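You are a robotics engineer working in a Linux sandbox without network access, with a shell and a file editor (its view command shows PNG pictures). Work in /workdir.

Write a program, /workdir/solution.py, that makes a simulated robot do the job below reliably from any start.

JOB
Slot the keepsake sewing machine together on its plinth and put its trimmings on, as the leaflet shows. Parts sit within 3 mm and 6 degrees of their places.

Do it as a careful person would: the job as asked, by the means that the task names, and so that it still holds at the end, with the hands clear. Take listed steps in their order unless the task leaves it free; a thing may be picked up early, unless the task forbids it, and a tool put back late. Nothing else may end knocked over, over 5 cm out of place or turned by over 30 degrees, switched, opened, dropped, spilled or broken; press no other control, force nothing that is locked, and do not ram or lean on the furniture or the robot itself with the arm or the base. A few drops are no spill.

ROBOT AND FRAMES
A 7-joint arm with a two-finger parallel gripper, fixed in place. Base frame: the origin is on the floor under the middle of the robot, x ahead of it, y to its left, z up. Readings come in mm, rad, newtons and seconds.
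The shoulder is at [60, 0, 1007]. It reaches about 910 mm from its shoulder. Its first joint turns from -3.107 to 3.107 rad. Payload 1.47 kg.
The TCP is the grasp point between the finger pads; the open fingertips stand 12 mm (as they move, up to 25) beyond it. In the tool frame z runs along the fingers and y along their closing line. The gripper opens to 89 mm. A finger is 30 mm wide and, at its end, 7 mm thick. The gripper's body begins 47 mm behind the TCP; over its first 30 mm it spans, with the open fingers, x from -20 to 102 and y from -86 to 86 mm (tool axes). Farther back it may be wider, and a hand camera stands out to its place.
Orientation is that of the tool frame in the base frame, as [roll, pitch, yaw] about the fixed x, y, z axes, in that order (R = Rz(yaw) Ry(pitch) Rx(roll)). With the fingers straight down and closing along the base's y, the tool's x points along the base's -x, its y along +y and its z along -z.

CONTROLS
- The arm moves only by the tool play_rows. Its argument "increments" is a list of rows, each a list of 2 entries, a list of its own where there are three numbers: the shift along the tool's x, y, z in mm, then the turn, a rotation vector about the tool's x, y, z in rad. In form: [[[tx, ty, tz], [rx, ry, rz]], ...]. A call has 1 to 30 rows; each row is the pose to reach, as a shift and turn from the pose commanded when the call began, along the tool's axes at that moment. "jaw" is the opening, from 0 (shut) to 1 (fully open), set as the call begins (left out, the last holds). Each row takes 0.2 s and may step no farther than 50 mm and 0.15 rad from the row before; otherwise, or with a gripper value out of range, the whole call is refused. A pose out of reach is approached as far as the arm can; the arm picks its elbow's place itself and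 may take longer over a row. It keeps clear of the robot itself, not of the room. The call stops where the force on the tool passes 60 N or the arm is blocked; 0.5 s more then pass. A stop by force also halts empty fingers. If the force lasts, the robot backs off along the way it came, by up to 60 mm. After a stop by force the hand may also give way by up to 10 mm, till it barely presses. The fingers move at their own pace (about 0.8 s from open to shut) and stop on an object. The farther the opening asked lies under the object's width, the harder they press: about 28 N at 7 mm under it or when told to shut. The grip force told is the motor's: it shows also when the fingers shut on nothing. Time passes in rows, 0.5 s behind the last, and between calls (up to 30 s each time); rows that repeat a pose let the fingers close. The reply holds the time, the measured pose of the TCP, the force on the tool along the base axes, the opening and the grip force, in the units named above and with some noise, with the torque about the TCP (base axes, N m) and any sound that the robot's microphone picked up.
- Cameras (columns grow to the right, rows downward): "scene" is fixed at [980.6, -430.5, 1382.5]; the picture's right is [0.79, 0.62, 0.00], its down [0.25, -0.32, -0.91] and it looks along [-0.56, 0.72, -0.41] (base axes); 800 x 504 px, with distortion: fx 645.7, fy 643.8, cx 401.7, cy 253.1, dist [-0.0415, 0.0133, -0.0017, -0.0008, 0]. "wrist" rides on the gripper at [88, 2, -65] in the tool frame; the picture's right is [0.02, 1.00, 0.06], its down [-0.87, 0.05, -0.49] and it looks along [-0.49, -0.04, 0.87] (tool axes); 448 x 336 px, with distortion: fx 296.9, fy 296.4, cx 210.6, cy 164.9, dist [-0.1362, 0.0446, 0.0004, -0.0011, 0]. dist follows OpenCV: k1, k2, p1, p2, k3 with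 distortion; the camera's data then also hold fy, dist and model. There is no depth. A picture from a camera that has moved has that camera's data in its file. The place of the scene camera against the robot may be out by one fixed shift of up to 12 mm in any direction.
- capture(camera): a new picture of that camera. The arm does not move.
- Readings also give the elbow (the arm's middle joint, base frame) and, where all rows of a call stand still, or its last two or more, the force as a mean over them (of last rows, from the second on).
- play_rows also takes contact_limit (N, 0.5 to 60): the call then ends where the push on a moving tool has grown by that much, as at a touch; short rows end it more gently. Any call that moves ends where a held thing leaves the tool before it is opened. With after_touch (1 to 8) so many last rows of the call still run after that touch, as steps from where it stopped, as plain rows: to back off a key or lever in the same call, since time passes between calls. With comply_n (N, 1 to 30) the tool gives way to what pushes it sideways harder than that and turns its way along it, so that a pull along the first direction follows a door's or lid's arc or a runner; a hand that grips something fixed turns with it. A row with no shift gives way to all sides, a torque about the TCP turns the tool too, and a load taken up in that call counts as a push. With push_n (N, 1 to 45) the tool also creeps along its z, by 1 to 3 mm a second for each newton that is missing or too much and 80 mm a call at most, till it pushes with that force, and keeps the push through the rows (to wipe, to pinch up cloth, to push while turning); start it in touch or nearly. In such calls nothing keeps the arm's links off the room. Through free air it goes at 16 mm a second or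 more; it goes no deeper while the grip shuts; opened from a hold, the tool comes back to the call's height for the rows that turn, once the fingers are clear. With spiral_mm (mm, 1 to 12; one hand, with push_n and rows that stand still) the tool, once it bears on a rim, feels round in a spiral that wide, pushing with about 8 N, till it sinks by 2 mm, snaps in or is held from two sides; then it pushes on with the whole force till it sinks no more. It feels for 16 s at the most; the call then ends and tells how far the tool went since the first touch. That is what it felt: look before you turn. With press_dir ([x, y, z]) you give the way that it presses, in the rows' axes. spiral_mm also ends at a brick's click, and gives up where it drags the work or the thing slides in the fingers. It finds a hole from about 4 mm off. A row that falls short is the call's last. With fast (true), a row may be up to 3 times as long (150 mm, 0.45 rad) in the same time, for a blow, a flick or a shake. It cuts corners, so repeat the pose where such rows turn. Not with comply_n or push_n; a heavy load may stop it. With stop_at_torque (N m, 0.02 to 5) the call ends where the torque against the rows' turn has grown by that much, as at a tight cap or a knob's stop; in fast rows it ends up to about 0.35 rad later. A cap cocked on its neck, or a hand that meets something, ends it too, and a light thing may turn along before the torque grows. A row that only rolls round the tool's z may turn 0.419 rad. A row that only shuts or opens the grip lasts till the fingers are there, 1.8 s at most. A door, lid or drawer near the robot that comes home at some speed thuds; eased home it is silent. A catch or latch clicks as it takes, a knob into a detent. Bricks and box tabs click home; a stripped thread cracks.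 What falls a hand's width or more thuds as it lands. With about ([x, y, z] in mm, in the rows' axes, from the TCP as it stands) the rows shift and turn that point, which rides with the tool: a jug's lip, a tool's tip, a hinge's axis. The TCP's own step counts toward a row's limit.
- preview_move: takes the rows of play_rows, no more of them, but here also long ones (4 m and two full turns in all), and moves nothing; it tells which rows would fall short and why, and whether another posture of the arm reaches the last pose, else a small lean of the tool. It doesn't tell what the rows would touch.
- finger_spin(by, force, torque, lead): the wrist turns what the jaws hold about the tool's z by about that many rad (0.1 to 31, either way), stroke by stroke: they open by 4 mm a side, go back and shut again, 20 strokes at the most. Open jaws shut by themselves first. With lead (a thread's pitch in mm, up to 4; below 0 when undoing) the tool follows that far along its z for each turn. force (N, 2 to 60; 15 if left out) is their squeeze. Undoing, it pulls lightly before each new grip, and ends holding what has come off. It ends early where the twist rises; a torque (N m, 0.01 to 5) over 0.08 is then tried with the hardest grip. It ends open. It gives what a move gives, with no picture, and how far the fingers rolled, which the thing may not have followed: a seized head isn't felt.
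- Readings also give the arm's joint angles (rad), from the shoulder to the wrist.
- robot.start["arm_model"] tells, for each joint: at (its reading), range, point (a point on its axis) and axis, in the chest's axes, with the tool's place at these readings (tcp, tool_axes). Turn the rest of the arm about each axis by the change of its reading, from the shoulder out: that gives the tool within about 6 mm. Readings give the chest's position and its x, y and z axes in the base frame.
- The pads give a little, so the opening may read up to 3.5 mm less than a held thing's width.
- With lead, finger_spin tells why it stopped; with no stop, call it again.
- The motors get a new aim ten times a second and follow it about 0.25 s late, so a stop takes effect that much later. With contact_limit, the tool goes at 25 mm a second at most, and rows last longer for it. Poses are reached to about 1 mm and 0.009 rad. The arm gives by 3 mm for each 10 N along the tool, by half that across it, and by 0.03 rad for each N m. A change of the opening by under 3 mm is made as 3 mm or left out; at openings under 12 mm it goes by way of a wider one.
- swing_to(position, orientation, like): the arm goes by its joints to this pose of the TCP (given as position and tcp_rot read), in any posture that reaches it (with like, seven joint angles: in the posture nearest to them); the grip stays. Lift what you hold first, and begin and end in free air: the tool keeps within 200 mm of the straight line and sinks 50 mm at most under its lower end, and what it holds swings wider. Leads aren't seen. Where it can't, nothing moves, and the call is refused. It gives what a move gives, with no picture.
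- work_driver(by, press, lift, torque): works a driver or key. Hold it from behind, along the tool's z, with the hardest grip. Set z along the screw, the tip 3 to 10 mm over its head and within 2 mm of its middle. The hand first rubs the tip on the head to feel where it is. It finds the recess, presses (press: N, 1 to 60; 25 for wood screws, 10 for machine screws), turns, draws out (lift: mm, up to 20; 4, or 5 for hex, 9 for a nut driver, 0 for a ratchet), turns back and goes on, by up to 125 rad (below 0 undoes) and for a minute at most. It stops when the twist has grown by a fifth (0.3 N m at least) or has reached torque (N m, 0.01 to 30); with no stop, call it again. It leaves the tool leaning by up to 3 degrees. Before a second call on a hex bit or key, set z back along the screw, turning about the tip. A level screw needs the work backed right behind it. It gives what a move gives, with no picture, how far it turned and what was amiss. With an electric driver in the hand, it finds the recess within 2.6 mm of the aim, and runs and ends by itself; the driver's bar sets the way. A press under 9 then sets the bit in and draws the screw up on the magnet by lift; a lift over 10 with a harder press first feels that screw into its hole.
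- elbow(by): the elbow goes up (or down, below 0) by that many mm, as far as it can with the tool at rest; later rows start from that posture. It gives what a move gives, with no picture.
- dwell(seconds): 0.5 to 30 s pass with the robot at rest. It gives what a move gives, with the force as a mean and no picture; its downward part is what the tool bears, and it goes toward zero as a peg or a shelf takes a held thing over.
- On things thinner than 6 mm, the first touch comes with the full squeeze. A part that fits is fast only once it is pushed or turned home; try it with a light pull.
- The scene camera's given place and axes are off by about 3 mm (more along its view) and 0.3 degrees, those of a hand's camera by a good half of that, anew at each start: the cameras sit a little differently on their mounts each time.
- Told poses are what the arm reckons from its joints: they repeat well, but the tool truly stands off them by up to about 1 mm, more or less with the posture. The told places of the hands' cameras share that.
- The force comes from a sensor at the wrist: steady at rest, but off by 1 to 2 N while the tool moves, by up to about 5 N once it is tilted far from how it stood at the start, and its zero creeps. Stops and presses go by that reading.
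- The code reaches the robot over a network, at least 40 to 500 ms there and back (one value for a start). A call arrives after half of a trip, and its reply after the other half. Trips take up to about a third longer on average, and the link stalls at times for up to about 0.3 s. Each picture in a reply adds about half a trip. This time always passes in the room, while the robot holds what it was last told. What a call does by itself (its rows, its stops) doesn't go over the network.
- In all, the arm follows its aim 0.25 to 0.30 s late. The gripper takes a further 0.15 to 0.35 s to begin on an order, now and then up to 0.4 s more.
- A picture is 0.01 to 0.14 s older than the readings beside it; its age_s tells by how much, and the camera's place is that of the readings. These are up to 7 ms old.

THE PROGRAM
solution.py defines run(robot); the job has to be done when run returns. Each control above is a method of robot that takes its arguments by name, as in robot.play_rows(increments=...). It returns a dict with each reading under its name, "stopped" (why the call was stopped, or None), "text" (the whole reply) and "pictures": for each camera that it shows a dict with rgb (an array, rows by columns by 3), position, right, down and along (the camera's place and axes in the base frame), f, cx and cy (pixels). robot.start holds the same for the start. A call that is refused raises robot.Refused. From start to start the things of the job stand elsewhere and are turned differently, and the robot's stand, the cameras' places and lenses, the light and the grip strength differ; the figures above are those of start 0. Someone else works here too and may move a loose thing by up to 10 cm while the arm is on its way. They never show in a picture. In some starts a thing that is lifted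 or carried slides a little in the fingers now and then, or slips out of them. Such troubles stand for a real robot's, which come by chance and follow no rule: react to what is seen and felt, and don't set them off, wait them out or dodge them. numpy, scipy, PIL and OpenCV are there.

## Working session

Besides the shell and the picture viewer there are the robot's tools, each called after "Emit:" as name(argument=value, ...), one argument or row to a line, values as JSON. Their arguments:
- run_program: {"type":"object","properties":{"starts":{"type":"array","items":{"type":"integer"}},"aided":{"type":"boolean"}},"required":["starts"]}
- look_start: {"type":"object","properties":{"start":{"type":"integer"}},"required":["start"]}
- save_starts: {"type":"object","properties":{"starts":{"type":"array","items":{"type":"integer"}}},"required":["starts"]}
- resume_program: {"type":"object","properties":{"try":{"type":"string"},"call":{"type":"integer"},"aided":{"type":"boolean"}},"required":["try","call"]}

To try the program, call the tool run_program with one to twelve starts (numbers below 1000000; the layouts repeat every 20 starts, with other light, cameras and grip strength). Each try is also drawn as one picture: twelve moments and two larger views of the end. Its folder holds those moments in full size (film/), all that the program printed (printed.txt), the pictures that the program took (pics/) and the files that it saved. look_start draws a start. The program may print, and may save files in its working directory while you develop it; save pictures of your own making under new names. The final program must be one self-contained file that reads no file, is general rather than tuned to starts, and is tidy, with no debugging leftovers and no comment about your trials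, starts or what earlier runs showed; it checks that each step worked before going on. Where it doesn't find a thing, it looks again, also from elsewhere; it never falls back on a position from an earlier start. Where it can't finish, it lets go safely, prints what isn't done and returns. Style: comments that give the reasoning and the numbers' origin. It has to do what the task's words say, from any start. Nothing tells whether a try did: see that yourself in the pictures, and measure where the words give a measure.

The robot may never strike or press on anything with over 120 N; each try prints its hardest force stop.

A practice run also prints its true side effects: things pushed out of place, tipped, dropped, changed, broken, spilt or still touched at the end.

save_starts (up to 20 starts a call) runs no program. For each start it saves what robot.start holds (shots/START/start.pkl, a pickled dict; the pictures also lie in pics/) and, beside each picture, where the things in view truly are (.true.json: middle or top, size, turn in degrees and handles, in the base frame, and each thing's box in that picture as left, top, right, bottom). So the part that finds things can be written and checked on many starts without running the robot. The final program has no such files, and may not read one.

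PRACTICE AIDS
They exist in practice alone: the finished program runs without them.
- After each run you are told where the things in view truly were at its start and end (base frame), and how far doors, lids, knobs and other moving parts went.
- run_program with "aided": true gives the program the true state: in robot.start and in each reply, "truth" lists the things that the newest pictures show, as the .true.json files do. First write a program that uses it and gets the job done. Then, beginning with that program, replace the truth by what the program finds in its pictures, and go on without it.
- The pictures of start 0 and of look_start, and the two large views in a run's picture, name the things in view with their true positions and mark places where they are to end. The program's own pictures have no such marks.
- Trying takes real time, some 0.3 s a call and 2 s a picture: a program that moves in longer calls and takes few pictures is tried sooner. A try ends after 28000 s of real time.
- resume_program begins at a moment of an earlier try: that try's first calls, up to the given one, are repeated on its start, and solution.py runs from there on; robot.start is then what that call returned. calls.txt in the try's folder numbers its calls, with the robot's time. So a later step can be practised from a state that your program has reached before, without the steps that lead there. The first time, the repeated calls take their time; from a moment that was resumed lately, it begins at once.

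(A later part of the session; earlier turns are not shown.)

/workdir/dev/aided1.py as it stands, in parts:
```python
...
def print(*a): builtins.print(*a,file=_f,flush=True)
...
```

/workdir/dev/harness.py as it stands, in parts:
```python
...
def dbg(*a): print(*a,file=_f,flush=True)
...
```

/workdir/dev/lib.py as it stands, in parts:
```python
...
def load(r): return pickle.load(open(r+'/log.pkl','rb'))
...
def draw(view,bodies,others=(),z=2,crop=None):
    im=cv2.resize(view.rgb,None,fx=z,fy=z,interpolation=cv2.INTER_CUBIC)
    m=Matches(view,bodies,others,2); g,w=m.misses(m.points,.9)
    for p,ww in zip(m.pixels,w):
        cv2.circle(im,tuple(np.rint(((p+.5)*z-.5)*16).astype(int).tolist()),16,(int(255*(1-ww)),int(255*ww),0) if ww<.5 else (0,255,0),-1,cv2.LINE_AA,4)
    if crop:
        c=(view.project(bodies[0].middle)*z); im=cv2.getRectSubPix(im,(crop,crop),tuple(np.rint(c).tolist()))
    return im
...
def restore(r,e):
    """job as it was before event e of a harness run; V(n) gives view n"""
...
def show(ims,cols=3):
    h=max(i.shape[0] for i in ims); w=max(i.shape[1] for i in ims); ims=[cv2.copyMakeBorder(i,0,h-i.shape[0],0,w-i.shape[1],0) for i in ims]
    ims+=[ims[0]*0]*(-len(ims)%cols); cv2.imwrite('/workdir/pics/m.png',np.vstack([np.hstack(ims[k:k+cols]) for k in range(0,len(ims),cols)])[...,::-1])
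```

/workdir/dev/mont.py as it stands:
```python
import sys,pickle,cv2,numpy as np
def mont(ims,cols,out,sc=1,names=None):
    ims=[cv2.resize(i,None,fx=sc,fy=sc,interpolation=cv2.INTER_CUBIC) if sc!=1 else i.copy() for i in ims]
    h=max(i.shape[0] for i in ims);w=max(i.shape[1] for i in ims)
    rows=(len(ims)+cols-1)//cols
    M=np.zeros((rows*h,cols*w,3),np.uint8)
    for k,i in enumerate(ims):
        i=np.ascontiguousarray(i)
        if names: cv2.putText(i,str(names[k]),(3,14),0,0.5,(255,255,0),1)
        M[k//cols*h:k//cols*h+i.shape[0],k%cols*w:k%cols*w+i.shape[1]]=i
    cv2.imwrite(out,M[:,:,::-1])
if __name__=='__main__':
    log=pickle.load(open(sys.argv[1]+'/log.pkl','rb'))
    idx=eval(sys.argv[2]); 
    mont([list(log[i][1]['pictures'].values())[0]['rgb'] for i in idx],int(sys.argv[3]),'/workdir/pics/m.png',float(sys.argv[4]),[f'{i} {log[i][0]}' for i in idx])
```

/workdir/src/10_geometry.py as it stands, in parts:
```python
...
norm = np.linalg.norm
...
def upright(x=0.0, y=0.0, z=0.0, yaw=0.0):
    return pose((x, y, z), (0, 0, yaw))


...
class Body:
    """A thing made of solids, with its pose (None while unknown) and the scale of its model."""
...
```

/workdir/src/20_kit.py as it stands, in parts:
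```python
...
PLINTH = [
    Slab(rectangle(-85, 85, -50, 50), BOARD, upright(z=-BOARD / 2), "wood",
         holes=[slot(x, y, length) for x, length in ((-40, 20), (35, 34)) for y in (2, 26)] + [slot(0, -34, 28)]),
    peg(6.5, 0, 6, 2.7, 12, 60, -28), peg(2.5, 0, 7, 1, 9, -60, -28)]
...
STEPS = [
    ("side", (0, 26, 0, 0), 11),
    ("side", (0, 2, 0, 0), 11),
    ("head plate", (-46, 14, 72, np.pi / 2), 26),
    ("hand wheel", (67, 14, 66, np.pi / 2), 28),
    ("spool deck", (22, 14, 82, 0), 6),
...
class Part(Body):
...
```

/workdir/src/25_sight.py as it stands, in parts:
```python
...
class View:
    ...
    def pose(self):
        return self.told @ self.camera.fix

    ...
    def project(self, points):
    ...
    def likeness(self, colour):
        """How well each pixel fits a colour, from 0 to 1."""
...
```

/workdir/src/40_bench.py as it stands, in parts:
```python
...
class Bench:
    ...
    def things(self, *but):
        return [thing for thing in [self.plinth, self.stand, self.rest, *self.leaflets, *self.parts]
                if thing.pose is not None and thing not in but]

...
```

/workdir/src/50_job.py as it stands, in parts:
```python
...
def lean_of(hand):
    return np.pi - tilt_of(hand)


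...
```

Emit:
run_program(
  starts=[48,49,60,61,70,77],
  aided=true,
)

```text
start 48: the program ran to its end; ended at 723 s after 441 calls; force stops 0; side effects: none; picture: runs/015_start48/film.png
truly, at the start (base frame, mm): slotted plinth middle [552.0, 349.0, 749.0], turned -53.0 degrees; machine side middle [484.0, 532.0, 789.0], turned -65.0 degrees; machine side middle [440.0, 511.0, 789.0], turned -65.0 degrees; pink head plate middle [372.0, 535.0, 760.0], turned 115.0 degrees; hand wheel middle [408.0, 458.0, 763.0], turned 115.0 degrees; heart sign middle [343.0, 473.0, 761.0], turned 115.0 degrees; spool deck middle [704.0, 150.0, 746.0], turned 159.0 degrees; yellow miniature spool middle [648.0, 105.0, 746.0], turned -46.0 degrees; purple miniature spool middle [842.0, 262.0, 746.0], turned 131.0 degrees; pink pincushion middle [509.0, 186.0, 749.0], turned 8.0 degrees; silver thimble middle [409.0, 309.0, 746.0], turned 2.0 degrees; small cream petal ring middle [251.0, 576.0, 744.0], turned 18.0 degrees; large red petal ring middle [197.0, 642.0, 744.0], turned -28.0 degrees
truly, at the end (base frame, mm): slotted plinth middle [552.0, 350.0, 749.0], turned -53.0 degrees; machine side middle [558.0, 346.0, 789.0], turned -53.0 degrees; machine side middle [576.0, 360.0, 789.0], turned -53.0 degrees; pink head plate middle [535.0, 394.0, 829.0], turned -143.0 degrees; hand wheel middle [603.0, 306.0, 822.0], turned 37.0 degrees; heart sign middle [525.0, 330.0, 761.0], turned 127.0 degrees; spool deck middle [576.0, 341.0, 843.0], turned 127.0 degrees; yellow miniature spool middle [567.0, 352.0, 846.0], turned -2.0 degrees; purple miniature spool middle [585.0, 329.0, 846.0], turned -164.0 degrees; pink pincushion middle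 [494.0, 380.0, 764.0], turned -123.0 degrees; silver thimble middle [566.0, 287.0, 762.0], turned 98.0 degrees; small cream petal ring middle [251.0, 576.0, 744.0], turned 18.0 degrees; large red petal ring middle [197.0, 642.0, 744.0], turned -28.0 degrees
Looking again: stopped in row 11: the held thing left the tool; the commanded pose is now the measured one.

start 49: the program ran to its end; ended at 580 s after 363 calls; force stops 0; side effects: none; picture: runs/015_start49/film.png
truly, at the start (base frame, mm): slotted plinth middle [168.0, 496.0, 746.0], turned -124.0 degrees; machine side middle [22.0, 591.0, 785.0], turned -19.0 degrees; machine side middle [7.0, 545.0, 785.0], turned -19.0 degrees; pink head plate middle [-57.0, 513.0, 757.0], turned 161.0 degrees; hand wheel middle [22.0, 486.0, 760.0], turned 161.0 degrees; heart sign middle [-33.0, 451.0, 757.0], turned 161.0 degrees; spool deck middle [381.0, 310.0, 743.0], turned 26.0 degrees; yellow miniature spool middle [354.0, 378.0, 743.0], turned -135.0 degrees; purple miniature spool middle [107.0, 346.0, 743.0], turned -9.0 degrees; pink pincushion middle [269.0, 453.0, 745.0], turned -131.0 degrees; silver thimble middle [279.0, 351.0, 743.0], turned 173.0 degrees; grey parts stand middle [-9.0, 522.0, 740.0], turned -19.0 degrees; small cream petal ring middle [-166.0, 567.0, 741.0], turned 38.0 degrees; large red petal ring middle [-239.0, 610.0, 741.0], turned -8.0 degrees; leaf spray middle [-92.0, 675.0, 738.0], turned -31.0 degrees; small purple petal ring middle [-190.0, 703.0, 740.0], turned 15.0 degrees
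truly, at the end (base frame, mm): slotted plinth middle [168.0, 498.0, 746.0], turned -124.0 degrees; machine side middle [165.0, 492.0, 785.0], turned -124.0 degrees; machine side middle [185.0, 479.0, 785.0], turned -124.0 degrees; pink head plate middle [203.0, 528.0, 824.0], turned 146.0 degrees; hand wheel middle [143.0, 437.0, 817.0], turned 147.0 degrees; heart sign middle [140.0, 517.0, 757.0], turned -124.0 degrees; spool deck middle [167.0, 473.0, 838.0], turned 56.0 degrees; yellow miniature spool middle [175.0, 485.0, 842.0], turned -180.0 degrees; purple miniature spool middle [159.0, 461.0, 842.0], turned -38.0 degrees; pink pincushion middle [178.0, 562.0, 761.0], turned -122.0 degrees; silver thimble middle [112.0, 465.0, 758.0], turned -113.0 degrees; grey parts stand middle [-9.0, 521.0, 740.0], turned -19.0 degrees; small cream petal ring middle [-166.0, 567.0, 741.0], turned 38.0 degrees; large red petal ring middle [-239.0, 610.0, 741.0], turned -8.0 degrees; leaf spray middle [-92.0, 675.0, 738.0], turned -31.0 degrees; small purple petal ring middle [-190.0, 703.0, 740.0], turned 15.0 degrees
Looking again: the spool deck is not where it was.

start 60: the program ran to its end; ended at 560 s after 320 calls; force stops 0; side effects: none; picture: runs/015_start60/film.png
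truly, at the start (base frame, mm): slotted plinth middle [313.0, 520.0, 751.0], turned 5.0 degrees; machine side middle [161.0, 671.0, 791.0], turned -22.0 degrees; machine side middle [143.0, 626.0, 791.0], turned -22.0 degrees; pink head plate middle [78.0, 596.0, 762.0], turned 158.0 degrees; hand wheel middle [156.0, 565.0, 765.0], turned 158.0 degrees; heart sign middle [99.0, 532.0, 762.0], turned 158.0 degrees; spool deck middle [600.0, 414.0, 748.0], turned 112.0 degrees; yellow miniature spool middle [269.0, 399.0, 748.0], turned 158.0 degrees; purple miniature spool middle [431.0, 415.0, 748.0], turned -68.0 degrees; pink pincushion middle [214.0, 422.0, 751.0], turned -109.0 degrees; silver thimble middle [435.0, 270.0, 748.0], turned -50.0 degrees; small cream petal ring middle [-40.0, 645.0, 746.0], turned 36.0 degrees; large red petal ring middle [-112.0, 691.0, 746.0], turned -10.0 degrees; grey parts stand middle [127.0, 603.0, 745.0], turned -22.0 degrees; leaf spray middle [39.0, 749.0, 743.0], turned -33.0 degrees; small purple petal ring middle [-58.0, 782.0, 746.0], turned 13.0 degrees
truly, at the end (base frame, mm): slotted plinth middle [313.0, 522.0, 751.0], turned 5.0 degrees; machine side middle [320.0, 524.0, 791.0], turned 5.0 degrees; machine side middle [318.0, 548.0, 791.0], turned 5.0 degrees; pink head plate middle [267.0, 531.0, 830.0], turned 95.0 degrees; hand wheel middle [377.0, 541.0, 823.0], turned 95.0 degrees; heart sign middle [316.0, 489.0, 762.0], turned -175.0 degrees; spool deck middle [333.0, 537.0, 844.0], turned -175.0 degrees; yellow miniature spool middle [318.0, 537.0, 848.0], turned -169.0 degrees; purple miniature spool middle [348.0, 539.0, 848.0], turned -42.0 degrees; pink pincushion middle [257.0, 489.0, 766.0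], turned -118.0 degrees; silver thimble middle [374.0, 500.0, 763.0], turned 50.0 degrees; small cream petal ring middle [-40.0, 645.0, 746.0], turned 36.0 degrees; large red petal ring middle [-112.0, 691.0, 746.0], turned -10.0 degrees; grey parts stand middle [127.0, 603.0, 745.0], turned -22.0 degrees; leaf spray middle [39.0, 749.0, 743.0], turned -33.0 degrees; small purple petal ring middle [-58.0, 782.0, 746.0], turned 13.0 degrees

start 61: the program ran to its end; ended at 504 s after 313 calls; force stops 0; side effects: none; picture: runs/015_start61/film.png
truly, at the start (base frame, mm): slotted plinth middle [426.0, 371.0, 748.0], turned -42.0 degrees; machine side middle [314.0, 526.0, 786.0], turned -34.0 degrees; machine side middle [287.0, 487.0, 786.0], turned -34.0 degrees; pink head plate middle [286.0, 426.0, 758.0], turned 146.0 degrees; hand wheel middle [218.0, 472.0, 761.0], turned 146.0 degrees; heart sign middle [224.0, 406.0, 759.0], turned 146.0 degrees; spool deck middle [656.0, 235.0, 757.0], turned -26.0 degrees; yellow miniature spool middle [404.0, 229.0, 745.0], turned -107.0 degrees; purple miniature spool middle [421.0, 477.0, 745.0], turned -79.0 degrees; pink pincushion middle [519.0, 183.0, 747.0], turned -90.0 degrees; silver thimble middle [563.0, 234.0, 744.0], turned -11.0 degrees
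truly, at the end (base frame, mm): slotted plinth middle [424.0, 373.0, 748.0], turned -43.0 degrees; machine side middle [430.0, 370.0, 786.0], turned -43.0 degrees; machine side middle [446.0, 387.0, 786.0], turned -43.0 degrees; pink head plate middle [401.0, 413.0, 825.0], turned -133.0 degrees; hand wheel middle [480.0, 339.0, 819.0], turned -133.0 degrees; heart sign middle [402.0, 349.0, 759.0], turned 137.0 degrees; spool deck middle [448.0, 369.0, 839.0], turned 137.0 degrees; yellow miniature spool middle [438.0, 379.0, 843.0], turned -152.0 degrees; purple miniature spool middle [458.0, 359.0, 843.0], turned -138.0 degrees; pink pincushion middle [364.0, 394.0, 762.0], turned -118.0 degrees; silver thimble middle [448.0, 315.0, 760.0], turned 74.0 degrees
solution.py:1371: RuntimeWarning: invalid value encountered in arccos
  lean = max(np.arccos(min(1, (-up @ hand[:3, 2]).max())) for up in ups)

start 70: the program ran to its end; ended at 621 s after 324 calls; force stops 0; side effects: none; picture: runs/015_start70/film.png
truly, at the start (base frame, mm): slotted plinth middle [500.0, 293.0, 755.0], turned -28.0 degrees; machine side middle [404.0, 534.0, 794.0], turned -54.0 degrees; machine side middle [365.0, 505.0, 794.0], turned -54.0 degrees; pink head plate middle [294.0, 514.0, 765.0], turned 126.0 degrees; hand wheel middle [344.0, 447.0, 768.0], turned 126.0 degrees; heart sign middle [278.0, 450.0, 766.0], turned 126.0 degrees; spool deck middle [348.0, 308.0, 752.0], turned -13.0 degrees; yellow miniature spool middle [735.0, 231.0, 752.0], turned 77.0 degrees; purple miniature spool middle [400.0, 209.0, 752.0], turned -101.0 degrees; pink pincushion middle [557.0, 362.0, 754.0], turned 144.0 degrees; silver thimble middle [510.0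, 187.0, 751.0], turned 124.0 degrees; grey rest middle [596.0, 161.0, 747.0], turned -4.0 degrees; ribbed parts board middle [763.0, -219.0, 748.0], turned -1.0 degrees
truly, at the end (base frame, mm): slotted plinth middle [500.0, 292.0, 755.0], turned -28.0 degrees; machine side middle [507.0, 290.0, 794.0], turned -28.0 degrees; machine side middle [518.0, 311.0, 794.0], turned -28.0 degrees; pink head plate middle [467.0, 325.0, 833.0], turned 63.0 degrees; hand wheel middle [564.0, 273.0, 827.0], turned 63.0 degrees; heart sign middle [484.0, 263.0, 766.0], turned 152.0 degrees; spool deck middle [525.0, 294.0, 847.0], turned -27.0 degrees; yellow miniature spool middle [512.0, 300.0, 851.0], turned 27.0 degrees; purple miniature spool middle [538.0, 287.0, 851.0], turned -120.0 degrees; pink pincushion middle [436.0, 296.0, 770.0], turned -107.0 degrees; silver thimble middle [539.0, 240.0, 767.0], turned -159.0 degrees; grey rest middle [596.0, 161.0, 747.0], turned -4.0 degrees; ribbed parts board middle [763.0, -219.0, 748.0], turned -1.0 degrees

start 77: the program ran to its end; ended at 1851 s after 800 calls; force stops 0; side effects: none; picture: runs/015_start77/film.png
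truly, at the start (base frame, mm): slotted plinth middle [463.0, 457.0, 753.0], turned 131.0 degrees; machine side middle [293.0, 627.0, 793.0], turned -48.0 degrees; machine side middle [257.0, 594.0, 793.0], turned -48.0 degrees; pink head plate middle [185.0, 596.0, 764.0], turned 132.0 degrees; hand wheel middle [241.0, 534.0, 767.0], turned 132.0 degrees; heart sign middle [175.0, 530.0, 764.0], turned 132.0 degrees; spool deck middle [536.0, 185.0, 750.0], turned -168.0 degrees; yellow miniature spool middle [463.0, 265.0, 750.0], turned 103.0 degrees; purple miniature spool middle [382.0, 383.0, 750.0], turned -136.0 degrees; pink pincushion middle [489.0, 323.0, 752.0], turned -99.0 degrees; silver thimble middle [325.0, 422.0, 750.0], turned -141.0 degrees; grey rest middle [574.0, 334.0, 745.0], turned -28.0 degrees; keepsake leaflet middle [453.0, 682.0, 883.0], turned -42.0 degrees
truly, at the end (base frame, mm): slotted plinth middle [461.0, 457.0, 753.0], turned 132.0 degrees; machine side middle [455.0, 460.0, 793.0], turned 132.0 degrees; machine side middle [438.0, 445.0, 793.0], turned 132.0 degrees; pink head plate middle [481.0, 414.0, 832.0], turned -138.0 degrees; hand wheel middle [407.0, 496.0, 825.0], turned -138.0 degrees; heart sign middle [175.0, 530.0, 764.0], turned 132.0 degrees; spool deck middle [437.0, 463.0, 846.0], turned 132.0 degrees; yellow miniature spool middle [447.0, 453.0, 850.0], turned 63.0 degrees; purple miniature spool middle [427.0, 474.0, 850.0], turned -152.0 degrees; pink pincushion middle [489.0, 323.0, 752.0], turned -99.0 degrees; grey rest middle [574.0, 334.0, 745.0], turned -28.0 degrees; keepsake leaflet middle [453.0, 682.0, 883.0], turned -42.0 degrees
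Looking again: the arm fell short.
Looking again: no grip reaches the thimble.
Looking again: no grip reaches the thimble.
Looking again: no grip reaches the thimble.
Looking again: no grip reaches the thimble.
Looking again: no grip reaches the thimble.
Looking again: no grip reaches the thimble.
Looking again: no grip reaches the thimble.
Stopped: the thimble could not be put in its place.  Not done: thimble, pincushion, heart sign.
```

```bash
cd /workdir; cat > dev/odd.sh <<'E'
#!/bin/bash
# odd.sh RUN: the lines of dbg.txt that are not routine
grep -v "^      [a-z].* err\[\|track_machine True\|check_hold  \|pick gap\| track .* True\|! elbow\|sits True\|press -\?[01]\.[0-9] \|-> plinth cost [012]\." /workdir/runs/$1/dbg.txt | awk '/^==/{h=$0;next} {if(h)print h; h=""; print}' | cut -c1-${2:-170}
E
chmod +x dev/odd.sh; dev/odd.sh 015_start77 | head -40; for i in 48 49 60 61 70; do echo "#### $i"; dev/odd.sh 015_start$i; done
```

```text
  [e0 p12] survey level 737.8 scale 0.977 [0.64, 0.72, 0.81, 0.57, 0.41, 0.37, 0.44, 0.41, 0.57, 0.62, 0.54, 0.53, 0.5, 0.67, 0.4, 0.29] err[ 0.7  0.  -0.6] t0/0 
== side t=139 real=157 [ 0.7  0.5  0.2  1.7 -0.1  1.  -1.3]
     press 2.0 (1.9, [0, -1, 1]) (1.8, [0, -1, 1])
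     TRUTH moved slotted plinth [ 2. -2.  0.] tilt 0
== head plate t=208 real=227 [ 1.1  0.6 -0.3  1.5  0.2  1.1  1.6]
     press 3.0 (3.2, [0, -1, 1]) (3.1, [0, -1, 1])
     press 2.8 (3.1, [0, 0, 1]) (3.1, [0, 0, 3])
== purple spool t=403 real=404 [ 1.   0.5 -0.1  1.6  0.1  1.1  0.9]
  [e62 p62] check_hold SLID [0.39, 0.49] [ 0.1 -0.  -1.1 -3.6] err[ 0.7  0.  -0. ] t4/1
== thimble t=446 real=443 [ 1.1  0.5 -0.2  1.5  0.   1.1  1.5]
  [e73 p71] check_hold SLID [0.26, 0.33] [-17.    0.   10.  -14.1] err[ 10.    8.  -14.1] t14/0
     ! play_rows ['out of reach, approached as far as the arm can: row 3 (row 3: the arm is stretched; short by 3.0 mm and 0.07 rad)'] None z=806
     ! play_rows ['out of reach, approached as far as the arm can: row 1 (row 1: the arm is stretched; short by 2.0 mm and 0.122 rad)'] None z=806
     ! play_rows ['out of reach, approached as far as the arm can: row 1 (row 1: the arm is stretched; short by 3.0 mm and 0.122 rad)'] None z=821
     press 56.2 (11.1, [0, 0, 0]) (26.2, [0, 0, 0])
     ! play_rows ['out of reach, approached as far as the arm can: row 1 (row 1: the arm is stretched; short by 5.0 mm and 0.0 rad)'] None z=850
     ! play_rows ['out of reach, approached as far as the arm can: row 1 (row 1: the arm is stretched; short by 4.0 mm and 0.017 rad)'] None z=849
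  SETBACK the arm fell short
     feel 4 short 51.0 [-0.5, -0.2, 0.3]
     ! play_rows ['out of reach, approached as far as the arm can: row 4 (row 4: the arm is stretched; short by 8.0 mm and 0.0 rad)'] None z=811
  SETBACK the arm fell short
     TRUTH moved slotted plinth [-4.  2.  0.] tilt 0
     TRUTH moved pink head plate [-3.  1.  0.] tilt 0
     TRUTH moved hand wheel [-4.  0.  0.] tilt 0
     TRUTH moved spool deck [-3.  0.  0.] tilt 0
     TRUTH moved purple miniature spool [-3. -1.  0.] tilt 0
  [e75 p77] take_stock lost: (20s)
  [e82 p80] identify thimble [ 14. 838. 754.] 0.00 [0.0, 0.11, 0.19, 0.25] @[442. 518. 764.] t0
  [e83 p83] identify thimble [449. 516. 754.] 0.04 [0.04, 0.0, 0.25, 0.36] err[ 7.2 20.5 -1. ] t0/0
  [e84 p86] identify thimble [201. 861. 743.] 0.28 [0.0, 0.28, 0.19, 0.27] @[200. 861. 745.] t93
  [e85 p89] identify thimble [324. 933. 755.] 0.00 [0.0, 0.32, 0.32, 0.33] @[442. 518. 764.] t0
  [e86 p92] identify thimble [-18. 633. 743.] 0.08 [0.0, 0.08, 0.07, 0.14] @[ 51. 704. 746.] t95
  [e87 p95] identify thimble [-18. 894. 743.] 0.00 [0.0, 0.12, 0.11, 0.19] @[442. 518. 764.] t0
  [e81 p95] hunt thimble @[200. 861. 747.] t90 (95s)
  [e88 p95] transfer thimble -> plinth None
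  [e89 p95] transfer thimble -> table None
  [e90 p95] transfer thimble -> table None
  [e91 p95] transfer thimble -> table None
  [e92 p95] transfer thimble -> table None
  SETBACK no grip reaches the thimble
#### 48
  [e0 p12] survey level 734.7 scale 0.979 [0.72, 0.75, 0.88, 0.55, 0.5, 0.44, 0.51, 0.45, 0.64, 0.59, 0.52, 0.59, 0.59, 0.51, 0.34] err[ 1.1 -1.9 -0.4] t0/0 
== head plate t=166 real=175 [ 0.7  0.5 -0.1  1.6  0.   1.   1.5]
     ! play_rows [] stopped in row 11: the held thing left the tool; the commanded pose is now the measured one z=833
  SETBACK stopped in row 11: the held thing left the tool; the commanded pose is now the measured one
  [e22 p34] take_stock lost: head plate (20s)
  [e34 p37] identify head plate [491. 432. 751.] 0.65 [0.02, 0.03, 0.65, 0.65] err[ 0.6 -0.8 -0.4] t0/0
  [e33 p37] hunt head plate err[ 0.6 -0.8 -0.8] t0/0 (11s)
== purple spool t=408 real=365 [ 0.5  0.6  0.2  1.5 -0.1  1.1 -0.8]
  [e74 p69] check_hold SLID [0.33, 0.51] [-0.4  0.   5.9 11.2] err[-1.   1.1 -3.1] t11/0
     press 15.1 (14.9, [1, 0, 1]) (15.1, [0, 1, 2])
     press 15.2 (15.1, [0, 0, 2]) (15.2, [0, 1, 2])
     press 15.5 (15.5, [1, 0, 2]) (15.5, [1, 0, 2])
     press 15.4 (15.4, [1, 0, 1]) (15.4, [1, 0, 2])
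     press 14.9 (14.9, [1, 0, 2]) (14.9, [0, 0, 2])
     press 15.4 (15.6, [1, -1, 2]) (15.4, [1, 0, 2])
     press 15.0 (14.9, [0, 0, 2]) (15.0, [1, 0, 2])
     press 14.8 (14.7, [1, 0, 1]) (14.8, [0, 0, 2])
     press 15.1 (15.1, [1, 0, 1]) (15.1, [1, 0, 2])
  [e94 p89] check_hold SLID [0.36, 0.5] [ 1.6  0.  -1.9  0. ] err[-0.4  0.7 -2.3] t0/10
== thimble t=553 real=515 [ 0.1  0.9  0.2  1.   0.6  1.6 -2.1]
  [e105 p97] sits False 0.34 [  0.2  -0.3   2.4  -0.2  -0.2 172.5] err[-0.5 -1.5 -1.1] t0/0
== heart sign t=664 real=598 [ 0.4  0.4  0.3  2.  -0.3  0.6 -2.6]
END t=723 real=644 built 10
#### 49
  [e0 p12] survey level 731.3 scale 0.966 [0.57, 0.4, 0.83, 0.44, 0.4, 0.39, 0.49, 0.47, 0.61, 0.49, 0.51, 0.47, 0.58, 0.55, 0.32] err[ 0.7  0.4 -0.5] t0/0 
== side t=49 real=92 [ 0.9  0.7 -0.1  1.  -0.1  1.6  2. ]
  [e8 p19] sits False 0.45 [-0.5 -1.2  6.2  0.   0.   0.2] err[ 0.2  1.5 -1.1] t0/0
== side t=129 real=143 [ 0.7  0.1  0.7  2.2 -0.2  0.8 -2.3]
  [e19 p28] sits False 0.42 [-0.7  0.8  7.   0.3  0.4  0.1] err[ 0.6  0.5 -0.8] t0/0
== spool deck t=270 real=278 [ 1.  -0.   0.4  2.3 -0.   0.9 -1.2]
  SETBACK the spool deck is not where it was
  [e44 p52] take_stock lost: (22s)
  [e54 p55] identify spool deck [317. 243. 747.] 0.71 [0.56, 0.0, 0.71, 0.22] err[-0.5 -0.2  0. ] t0/0
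  [e53 p55] hunt spool deck err[-0.5 -0.2 -1. ] t0/0 (12s)
== yellow spool t=375 real=345 [ 1.2  0.1  0.1  2.1 -0.   0.9 -1.2]
  [e67 p66] check_hold SLID [0.31, 0.41] [-1.8 -0.   1.  -5.3] err[ 0.1 -1.4 -1.3] t5/0
== purple spool t=411 real=376 [ 1.3  0.1  0.   2.1  0.   0.8 -0.5]
  [e76 p73] check_hold SLID [0.33, 0.46] [ 0.3 -0.  -1.5 -3.7] err[ 0.1 -0.  -0.4] t4/0
== heart sign t=535 real=487 [ 1.3  0.5  0.   1.7 -0.   0.9 -0.6]
     TRUTH moved pink head plate [0. 3. 0.] tilt 0
     TRUTH moved hand wheel [0. 3. 0.] tilt 0
END t=580 real=527 built 10
#### 60
  [e0 p12] survey level 736.5 scale 0.974 [0.61, 0.66, 0.85, 0.6, 0.45, 0.44, 0.49, 0.41, 0.62, 0.59, 0.52, 0.58, 0.59, 0.6, 0.39] err[ 0.4 -0.  -1.4] t0/0 
== side t=125 real=140 [ 1.2  0.5 -0.1  1.6  0.1  1.   1. ]
     feel 5 short 1.3 [-0.2, 0.1, 0.0]
== hand wheel t=213 real=223 [ 1.5  0.4 -0.3  1.7  0.2  1.   2.6]
  [e35 p40] sits False 0.33 [   0.4   -0.2    7.3   -0.6   -0.1 -180. ] err[-0.5  0.  -0. ] t0/0
== heart sign t=482 real=444 [ 1.6  0.3 -0.4  2.2  0.4  0.6  2.5]
END t=560 real=504 built 10
#### 61
  [e0 p12] survey level 731.9 scale 0.962 [0.67, 0.76, 0.83, 0.5, 0.46, 0.43, 0.44, 0.48, 0.57, 0.52, 0.45, 0.47, 0.49, 0.34, 0.34, 0.41] err[ 1.3  0.1 -1.6] t0/0 
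== pincushion t=401 real=408 [ 1.3  0.3 -0.6  2.3  0.4  0.5  2.6]
     TRUTH moved slotted plinth [0. 3. 0.] tilt 0
== heart sign t=449 real=446 [ 0.4  0.2  0.5  2.3 -0.4  0.5 -2.5]
END t=504 real=492 built 10
#### 70
  [e0 p12] survey level 740.0 scale 0.969 [0.74, 0.74, 0.84, 0.54, 0.46, 0.48, 0.51, 0.38, 0.73, 0.51, 0.5, 0.59, 0.6, 0.51, 0.42] err[ 1.1  1.1 -0.3] t0/0 
== side t=139 real=145 [ 0.4  0.4  0.2  1.8 -0.1  1.   1.2]
  [e17 p26] sits False 0.36 [ 0.2  0.5  6.6 -0.4  0.3  0.1] err[-0.3  0.2 -1.7] t0/0
== yellow spool t=337 real=323 [ 0.5  0.3  0.1  1.8 -0.   1.   2.6]
     ! play_rows ['out of reach, approached as far as the arm can: row 21 (row 21: the arm is stretched; short by 17.0 mm and 0.035 rad)'] None z=915
  SETBACK the arm fell short
== pincushion t=498 real=461 [ 0.8  0.4 -0.4  2.   0.2  0.8  2.4]
  [e78 p74] check_hold SLID [0.29, 0.39] [-1.7 -0.   0.  -2.8] err[ 1.2  0.8 -0.5] t3/0
== heart sign t=555 real=503 [ 0.2  0.3  0.4  2.2 -0.1  0.8 -2.8]
END t=621 real=558 built 10
```

```bash
cd /workdir/dev; python - <<'P'
from lib import *
job,b,V,ev,log=restore('015_start77',73); p=b.parts[7]; p.pose=b.arm.pose@job.held
ims=[draw(V(n),[p],b.things(p),z,330) for n,z in ((70,2),(71,5))]
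T=[t for t in log[82][1]['truth'] if 'thimble' in t['name']]; print(T)
p.pose=pose(T[0]['centre'])@upright(z=-10)
for n in (81,82,83):
    v=V(n); ims.append(cv2.resize(cv2.getRectSubPix(v.rgb,(132,132),tuple(v.project(p.middle))),None,fx=2.5,fy=2.5,interpolation=cv2.INTER_CUBIC))
for n in (84,85,86):
    v=V(n); ims.append(cv2.resize(cv2.getRectSubPix(v.rgb,(132,132),tuple(v.project(np.array([200,861,745])))),None,fx=2.5,fy=2.5,interpolation=cv2.INTER_CUBIC))
job,b,V,ev,log=restore('015_start77',69); p=b.parts[7]
for n in (66,67):
    v=V(n); ims+=[draw(v,[p],b.things(p),2.5,330),cv2.resize(cv2.getRectSubPix(np.dstack([v.likeness('silver')*255]*3).astype(np.uint8),(132,132),tuple(v.project(p.middle))),None,fx=2.5,fy=2.5)]
show(ims,4)
P
```

```text
[{'name': 'silver thimble', 'centre': [434.0, 502.0, 765.0], 'size': [18.0, 18.0, 21.0], 'yaw': 117.0, 'tilt': 0, 'foot_top_z': [755.0, 776.0]}]
```

View /workdir/pics/m.png

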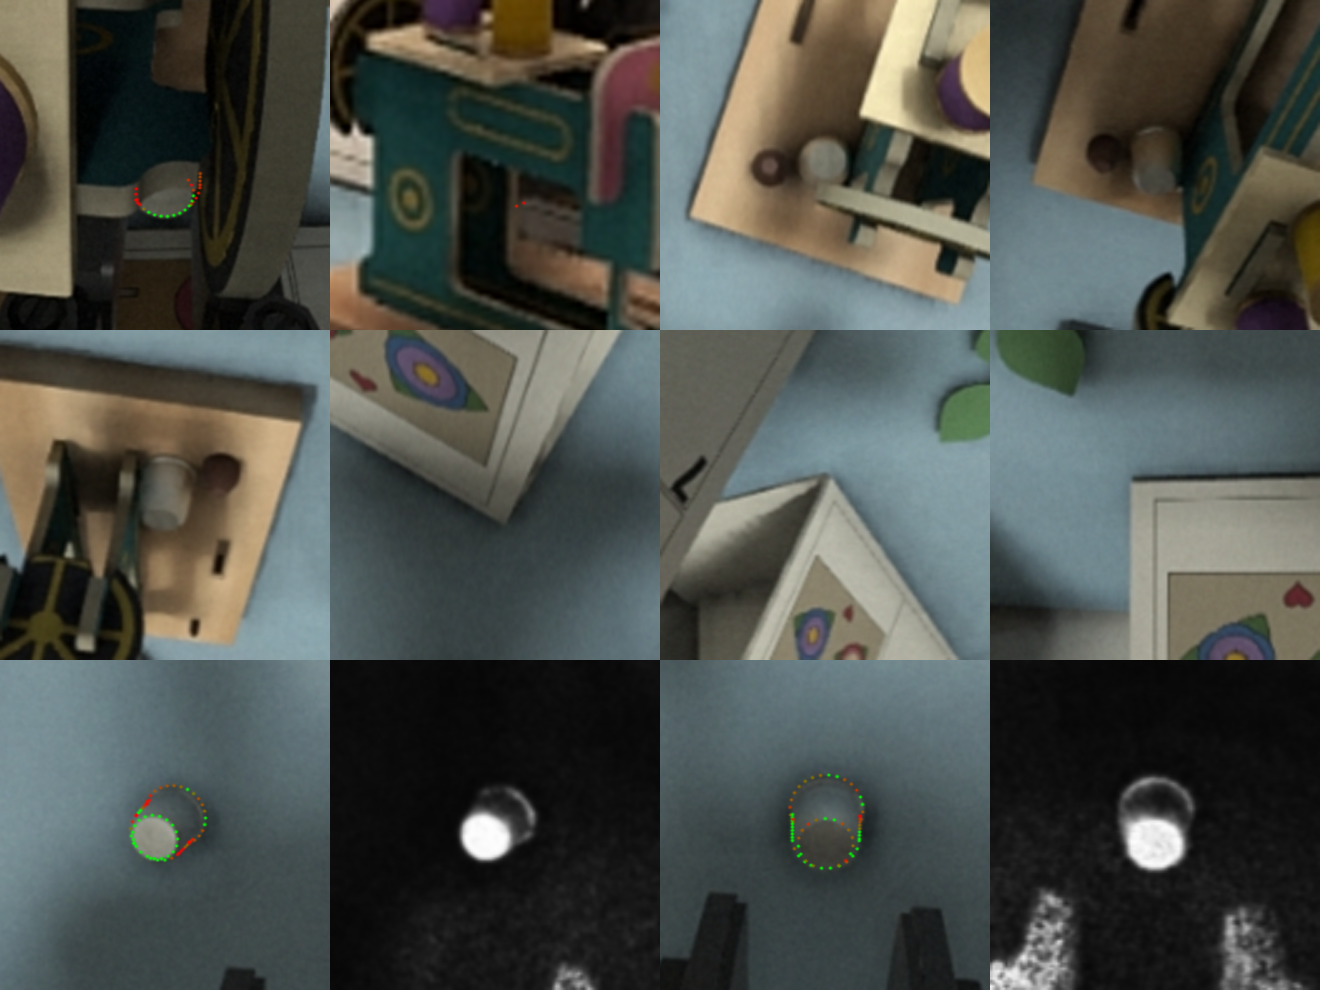

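```bash
cd /workdir/dev; cat > hold0.py <<'P'
from lib import *
K={'side':'machine side','yellow spool':'yellow mini','purple spool':'purple mini'}
D=[]
for r in sorted(glob.glob('/workdir/runs/01[2-9]_*')):
    log=load(r); E=pickle.load(open(r+'/events.pkl','rb')); first=None
    for e,ev in enumerate(E):
        if ev['tag']=='pick': first=None
        if ev['tag']!='check_hold': continue
        i=ev['args'][0]; p=Part(*STEPS[i]); p.scale=ev['scale']; st=ev['state']; H=pose(st['position'],Rotation.from_euler('xyz',st['tcp_rot']).as_rotvec())
        if first is not None: continue
        first=ev['held']; p.pose=H@first; T=[t for n in ev['args'][1] for t in log[n][1]['truth']]
        ts=[t for t in T if K.get(p.name,p.name) in t['name']]; tp=[t for t in T if 'plinth' in t['name']]
        if not ts or not tp: continue
        t=min(ts,key=lambda t:norm(t['centre']-p.middle)); bias=tp[0]['centre']-Body('p',PLINTH,ev['poses'][0],ev['scale']).middle
        d=(t['centre']-p.middle-bias); D.append(d)
        if norm(d)>1.7 or t['tilt']>=2: print(r[-11:],e,p.name,'world',d.round(1),'tool',(d@H[:3,:3]).round(1),'tilt',t['tilt'],'lean %.2f'%lean_of(H))
print(len(D),np.median(np.abs(D),axis=0))
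P
python hold0.py
```

```text
012_start26 13 side world [-0.9 -0.5 -2. ] tool [-1.9 -0.1  1.1] tilt 0 lean 0.59
012_start26 51 side world [-0.   1.3 -1.5] tool [-1.1 -0.8  1.5] tilt 0 lean 0.01
012_start26 142 hand wheel world [-0.2  1.  -1.7] tool [ 0.4 -0.9  1.7] tilt 1 lean 0.01
012_start26 219 spool deck world [-1.8 -0.5 -0.8] tool [-1.7 -0.7  0.8] tilt 1 lean 0.00
012_start27 40 side world [-0.4  0.4 -2.1] tool [ 0.6 -0.   2.1] tilt 1 lean 0.01
012_start27 108 side world [ 0.2  0.5 -4.2] tool [0.3 0.4 4.2] tilt 1 lean 0.00
/013_start3 4 side world [ 0.6  1.2 -1.4] tool [-0.5 -1.2  1.4] tilt 0 lean 0.00
/013_start3 101 yellow spool world [-0.  -0.9 -1.7] tool [0.3 0.9 1.7] tilt 0 lean 0.00
/013_start4 99 hand wheel world [-0.5  0.3 -0.1] tool [-0.3  0.5  0.1] tilt 90 lean 0.00
/013_start4 107 hand wheel world [-1.   1.2  0.2] tool [ 1.2 -1.  -0.2] tilt 90 lean 0.01
/013_start4 115 hand wheel world [-0.4 -1.3  0.7] tool [ 0.6  0.4 -1.3] tilt 90 lean 0.59
/013_start4 123 hand wheel world [-0.6  0.6  0.4] tool [ 0.7 -0.6 -0.3] tilt 90 lean 0.01
/013_start4 131 hand wheel world [-0.2  0.4  0. ] tool [ 0.4 -0.2  0.2] tilt 90 lean 0.59
/013_start4 139 hand wheel world [-0.2  0.1 -0.2] tool [-0.  -0.2  0.2] tilt 90 lean 0.59
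014_start52 25 side world [-0.5  2.  -0. ] tool [-1.8 -0.3  1. ] tilt 4 lean 0.48
014_start52 52 spool deck world [0.2 0.8 1.7] tool [ 0.7  0.5 -1.7] tilt 1 lean 0.01
014_start58 33 hand wheel world [-0.7 -0.4 -4.9] tool [-0.3  0.7  4.9] tilt 0 lean 0.00
015_start60 13 side world [ 0.7 -0.1  1.6] tool [ 0.7  0.2 -1.6] tilt 0 lean 0.00
015_start60 22 head plate world [ 0.8 -1.1  1.6] tool [ 1.2 -0.7 -1.6] tilt 0 lean 0.00
015_start61 58 purple spool world [-1.6  0.6  0.6] tool [ 1.7 -0.2 -0.3] tilt 0 lean 0.15
015_start61 85 heart sign world [ 1.5  1.  -0.2] tool [1.6 0.3 0.7] tilt 0 lean 0.31
015_start77 24 head plate world [-0.2  2.3 -0.5] tool [ 1.4 -1.9  0.5] tilt 0 lean 0.00
182 [0.35 0.52 0.48]
```

```bash
cd /workdir; for i in 52 56 58; do echo "#### $i"; dev/odd.sh 014_start$i | tail -n +2; done; grep -A8 "e25 " runs/014_start52/dbg.txt | cut -c1-150; grep -B3 -A12 "e74 " runs/015_start48/dbg.txt | grep -v track_mach | cut -c1-150
```

```text
#### 52
== side t=50 real=110 [ 0.3  0.2  1.   1.7 -0.2  1.3  2. ]
     press 9.0 (9.3, [0, 0, 1]) (9.1, [0, 0, 0])
     press 10.4 (10.4, [0, 0, 1]) (10.4, [0, 0, 1])
     press 8.2 (8.4, [0, 0, 0]) (8.2, [0, 0, 1])
     press 9.6 (9.3, [0, 1, 0]) (9.6, [0, 0, 0])
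     press 9.4 (9.5, [0, 0, 0]) (9.4, [-1, 0, 0])
  [e18 p28] sits False 0.48 [-3.1 -1.4  6.8  0.2  0.1 -0.3] err[ 3.3  1.5 -0.4] t0/0
== side t=176 real=220 [ 0.1 -0.2  0.8  2.4  0.3  0.8  2.2]
  [e25 p34] check_hold SLID [0.42, 0.61] [-0.1 -0.  -0.   4. ] err[-0.4  0.4 -0.1] t4/4
== yellow spool t=371 real=413 [ 0.4 -0.   0.5  2.3  0.   0.9 -1.1]
  [e61 p62] check_hold SLID [0.34, 0.43] [-0.5 -0.  -0.2 -0.3] err[ 0.6 -0.1 -0.7] t0/0
== heart sign t=546 real=558 [ 1.2 -0.2 -0.4  2.7  0.1  0.5  2. ]
  [e99 p92] check_hold SLID [0.51, 0.67] [ 1.1 -0.   0.   0.3] err[-0.4  0.2 -0.3] t0/0
     TRUTH moved slotted plinth [-2. -2.  0.] tilt 0
END t=602 real=606 built 10
#### 56
  [e0 p11] survey level 747.3 scale 0.934 [0.54, 0.56, 0.33, 0.33, 0.56, 0.39, 0.09, 0.55, 0.59, 0.08, 0.5, 0.17, 0.0, 0.08, 0.0, 0.0, 0.07, 0.14, 0.36, 0.06, 0.0, 0.0, 0
== side t=59 real=106 [ 1.1  0.  -0.2  1.8  0.   1.3  1.8]
     press 7.7 (8.6, [0, 0, 1]) (7.9, [-1, 1, 1]) (7.7, [-1, 0, 0])
     press 8.9 (8.8, [-1, 0, 0]) (8.9, [-1, 1, 0])
  [e12 p22] sits False 0.33 [-0.5 -0.2  6.7 -0.6  0.9  0.1] err[-0.  -1.8 -2.1] t0/1
== side t=161 real=181 [ 0.6  0.9  0.2  0.9 -0.3  1.4 -1.3]
  [e21 p30] check_hold SLID [0.15, 0.41] [-1.5 -0.   2.2 -1.6] err[-0.7 -1.5 -2.7] t2/2
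     TRUTH moved slotted plinth [ 0. -3.  0.] tilt 0
== head plate t=215 real=235 [ 0.5  0.4  0.1  2.1  0.1  0.2 -0.2]
     feel 5 short 1.3 [-0.2, 0.5, -0.4]
     ! play_rows [] stopped in row 4: the held thing left the tool; the commanded pose is now the measured one z=820
  SETBACK stopped in row 4: the held thing left the tool; the commanded pose is now the measured one
  [e28 p38] take_stock lost: head plate (16s)
  [e40 p41] identify head plate [421. 474. 763.] 0.52 [0.55, 0.52, 0.28, 0.15] err[-0.6 -0.9 -1.8] t0/0
  [e39 p41] hunt head plate err[-0.6 -0.9 -1.8] t0/0 (13s)
== thimble t=496 real=477 [ 0.6  0.7 -0.   1.2  0.   1.3  1.2]
     TRUTH moved slotted plinth [ 2. -2.  0.] tilt 0
     TRUTH moved purple miniature spool [ 2. -2.  0.] tilt 0
== heart sign t=602 real=566 [ 0.5  0.6  0.3  1.6 -0.2  1.  -2.4]
     TRUTH moved hand wheel [3. 0. 0.] tilt 0
END t=658 real=612 built 10
#### 58
== side t=50 real=78 [ 1.6  0.1 -0.1  1.7  0.   1.3  1.8]
  [e8 p18] sits False 0.06 [ 0.2  0.4 -0.6  0.1  0.2 -0.5] err[-1.4  0.1 -0.8] t0/2
== side t=122 real=126 [ 1.4  0.5 -0.3  1.6  0.3  1.1  1.7]
  [e17 p26] check_hold SLID [0.23, 0.38] [-0.4 -0.  -0.2 -1.2] err[-0.2 -0.2 -0.8] t1/1
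     TRUTH moved slotted plinth [1. 3. 0.] tilt 0
== hand wheel t=211 real=216 [ 1.4  0.7 -0.4  1.2  0.3  1.3  1.7]
  [e33 p38] check_hold SLID [0.33, 0.47] [0.1 0.1 5.5 2.1] err[ 0.1  0.2 -0.9] t2/0
== spool deck t=251 real=254 [ 1.7  0.3 -0.5  1.8  0.2  1.   1.7]
  SETBACK the spool deck is not where it was
  [e42 p48] take_stock lost: spool deck (14s)
  [e52 p51] identify spool deck [409. 380. 764.] 0.72 [0.5, 0.0, 0.72, 0.3] err[ 0.4 -0.3  0.4] t0/0
  [e51 p51] hunt spool deck err[ 0.4 -0.3 -0.6] t0/0 (15s)
== heart sign t=543 real=497 [ 1.2  1.   0.2  0.9 -0.3  1.3 -1. ]
  [e101 p90] check_hold SLID [0.57, 0.69] [ 1.   0.  -1.2 -1.7] err[-0.8  0.9 -0.2] t1/0
END t=594 real=552 built 10
  [e25 p34] check_hold SLID [0.42, 0.61] [-0.1 -0.  -0.   4. ] err[-0.4  0.4 -0.1] t4/4
  [e26 p34] track_machine True 0.69 [ 0.1 -0.6  0.6 -0.1] err[ 0.2 -0.5  0.6] t0/0
  [e27 p36] check_hold  [0.6, 0.6] [-0.   0.  -0.  -0.2] err[-0.2  0.3 -0.2] t0/0
  [e28 p36] track_machine True 0.59 [-0.4  0.7 -0.2  0.1] err[-0.1  0.1  0.4] t0/0
     press -0.0 (0.0, [0, 0, 1])
  [e30 p37] track_machine True 0.59 [-0.4 -0.3 -0.3 -0.1] err[-0.5 -0.2  0.1] t0/0
  [e29 p37] sits True 0.57 [ 0.1 -0.  -0.   0.2  0.2  0.3] err[-0.2  0.1 -0.8] t0/1
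== head plate t=246 real=285 [0.3 0.1 0.3 2.4 0.8 0.7 1. ]
  [e31 p37] transfer head plate -> plinth cost 0.6 w4 open14 lean 0.00 room 4.0
     ! elbow ['out of reach, approached as far as the arm can: row 1'] None z=796
  [e73 p67] track purple spool True 0.58 err[-0.1 -1.1 -0.4] t0/0
  [e72 p67] pick gap 17.6 (11s)
  [e74 p69] check_hold SLID [0.33, 0.51] [-0.4  0.   5.9 11.2] err[-1.   1.1 -3.1] t11/0
  [e76 p71] check_hold  [0.48, 0.52] [ 1.4 -0.  -1.   0.1] err[-1.2  1.3 -4.1] t0/12
     press 15.1 (14.9, [1, 0, 1]) (15.1, [0, 1, 2])
  [e78 p73] check_hold  [0.48, 0.53] [ 0.7  0.  -0.9 -0.1] err[-1.   0.5 -4.3] t0/12
     press 15.2 (15.1, [0, 0, 2]) (15.2, [0, 1, 2])
  [e80 p75] check_hold  [0.51, 0.53] [ 0.9  0.  -0.7  0. ] err[-1.3  0.6 -3.8] t0/11
     press 15.5 (15.5, [1, 0, 2]) (15.5, [1, 0, 2])
  [e82 p77] check_hold  [0.5, 0.53] [ 1.5  0.  -1.3  0.1] err[-0.6  1.4 -4.6] t0/11
```

```bash
cd /workdir/dev; python - <<'P'
from lib import *
ims=[]
for r,e in (('015_start48',74),('015_start49',67),('015_start49',76),('015_start70',78)):
    job,b,V,ev,log=restore(r,e); p=b.parts[ev['args'][0]]; p.pose=b.arm.pose@job.held
    w,s=[V(n) for n in ev['args'][1]]
    ims+=[draw(w,[p],b.things(p),3,320),draw(s,[p],b.things(p),7,320)]
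show(ims,4)
P
```

```text
(no output)
```

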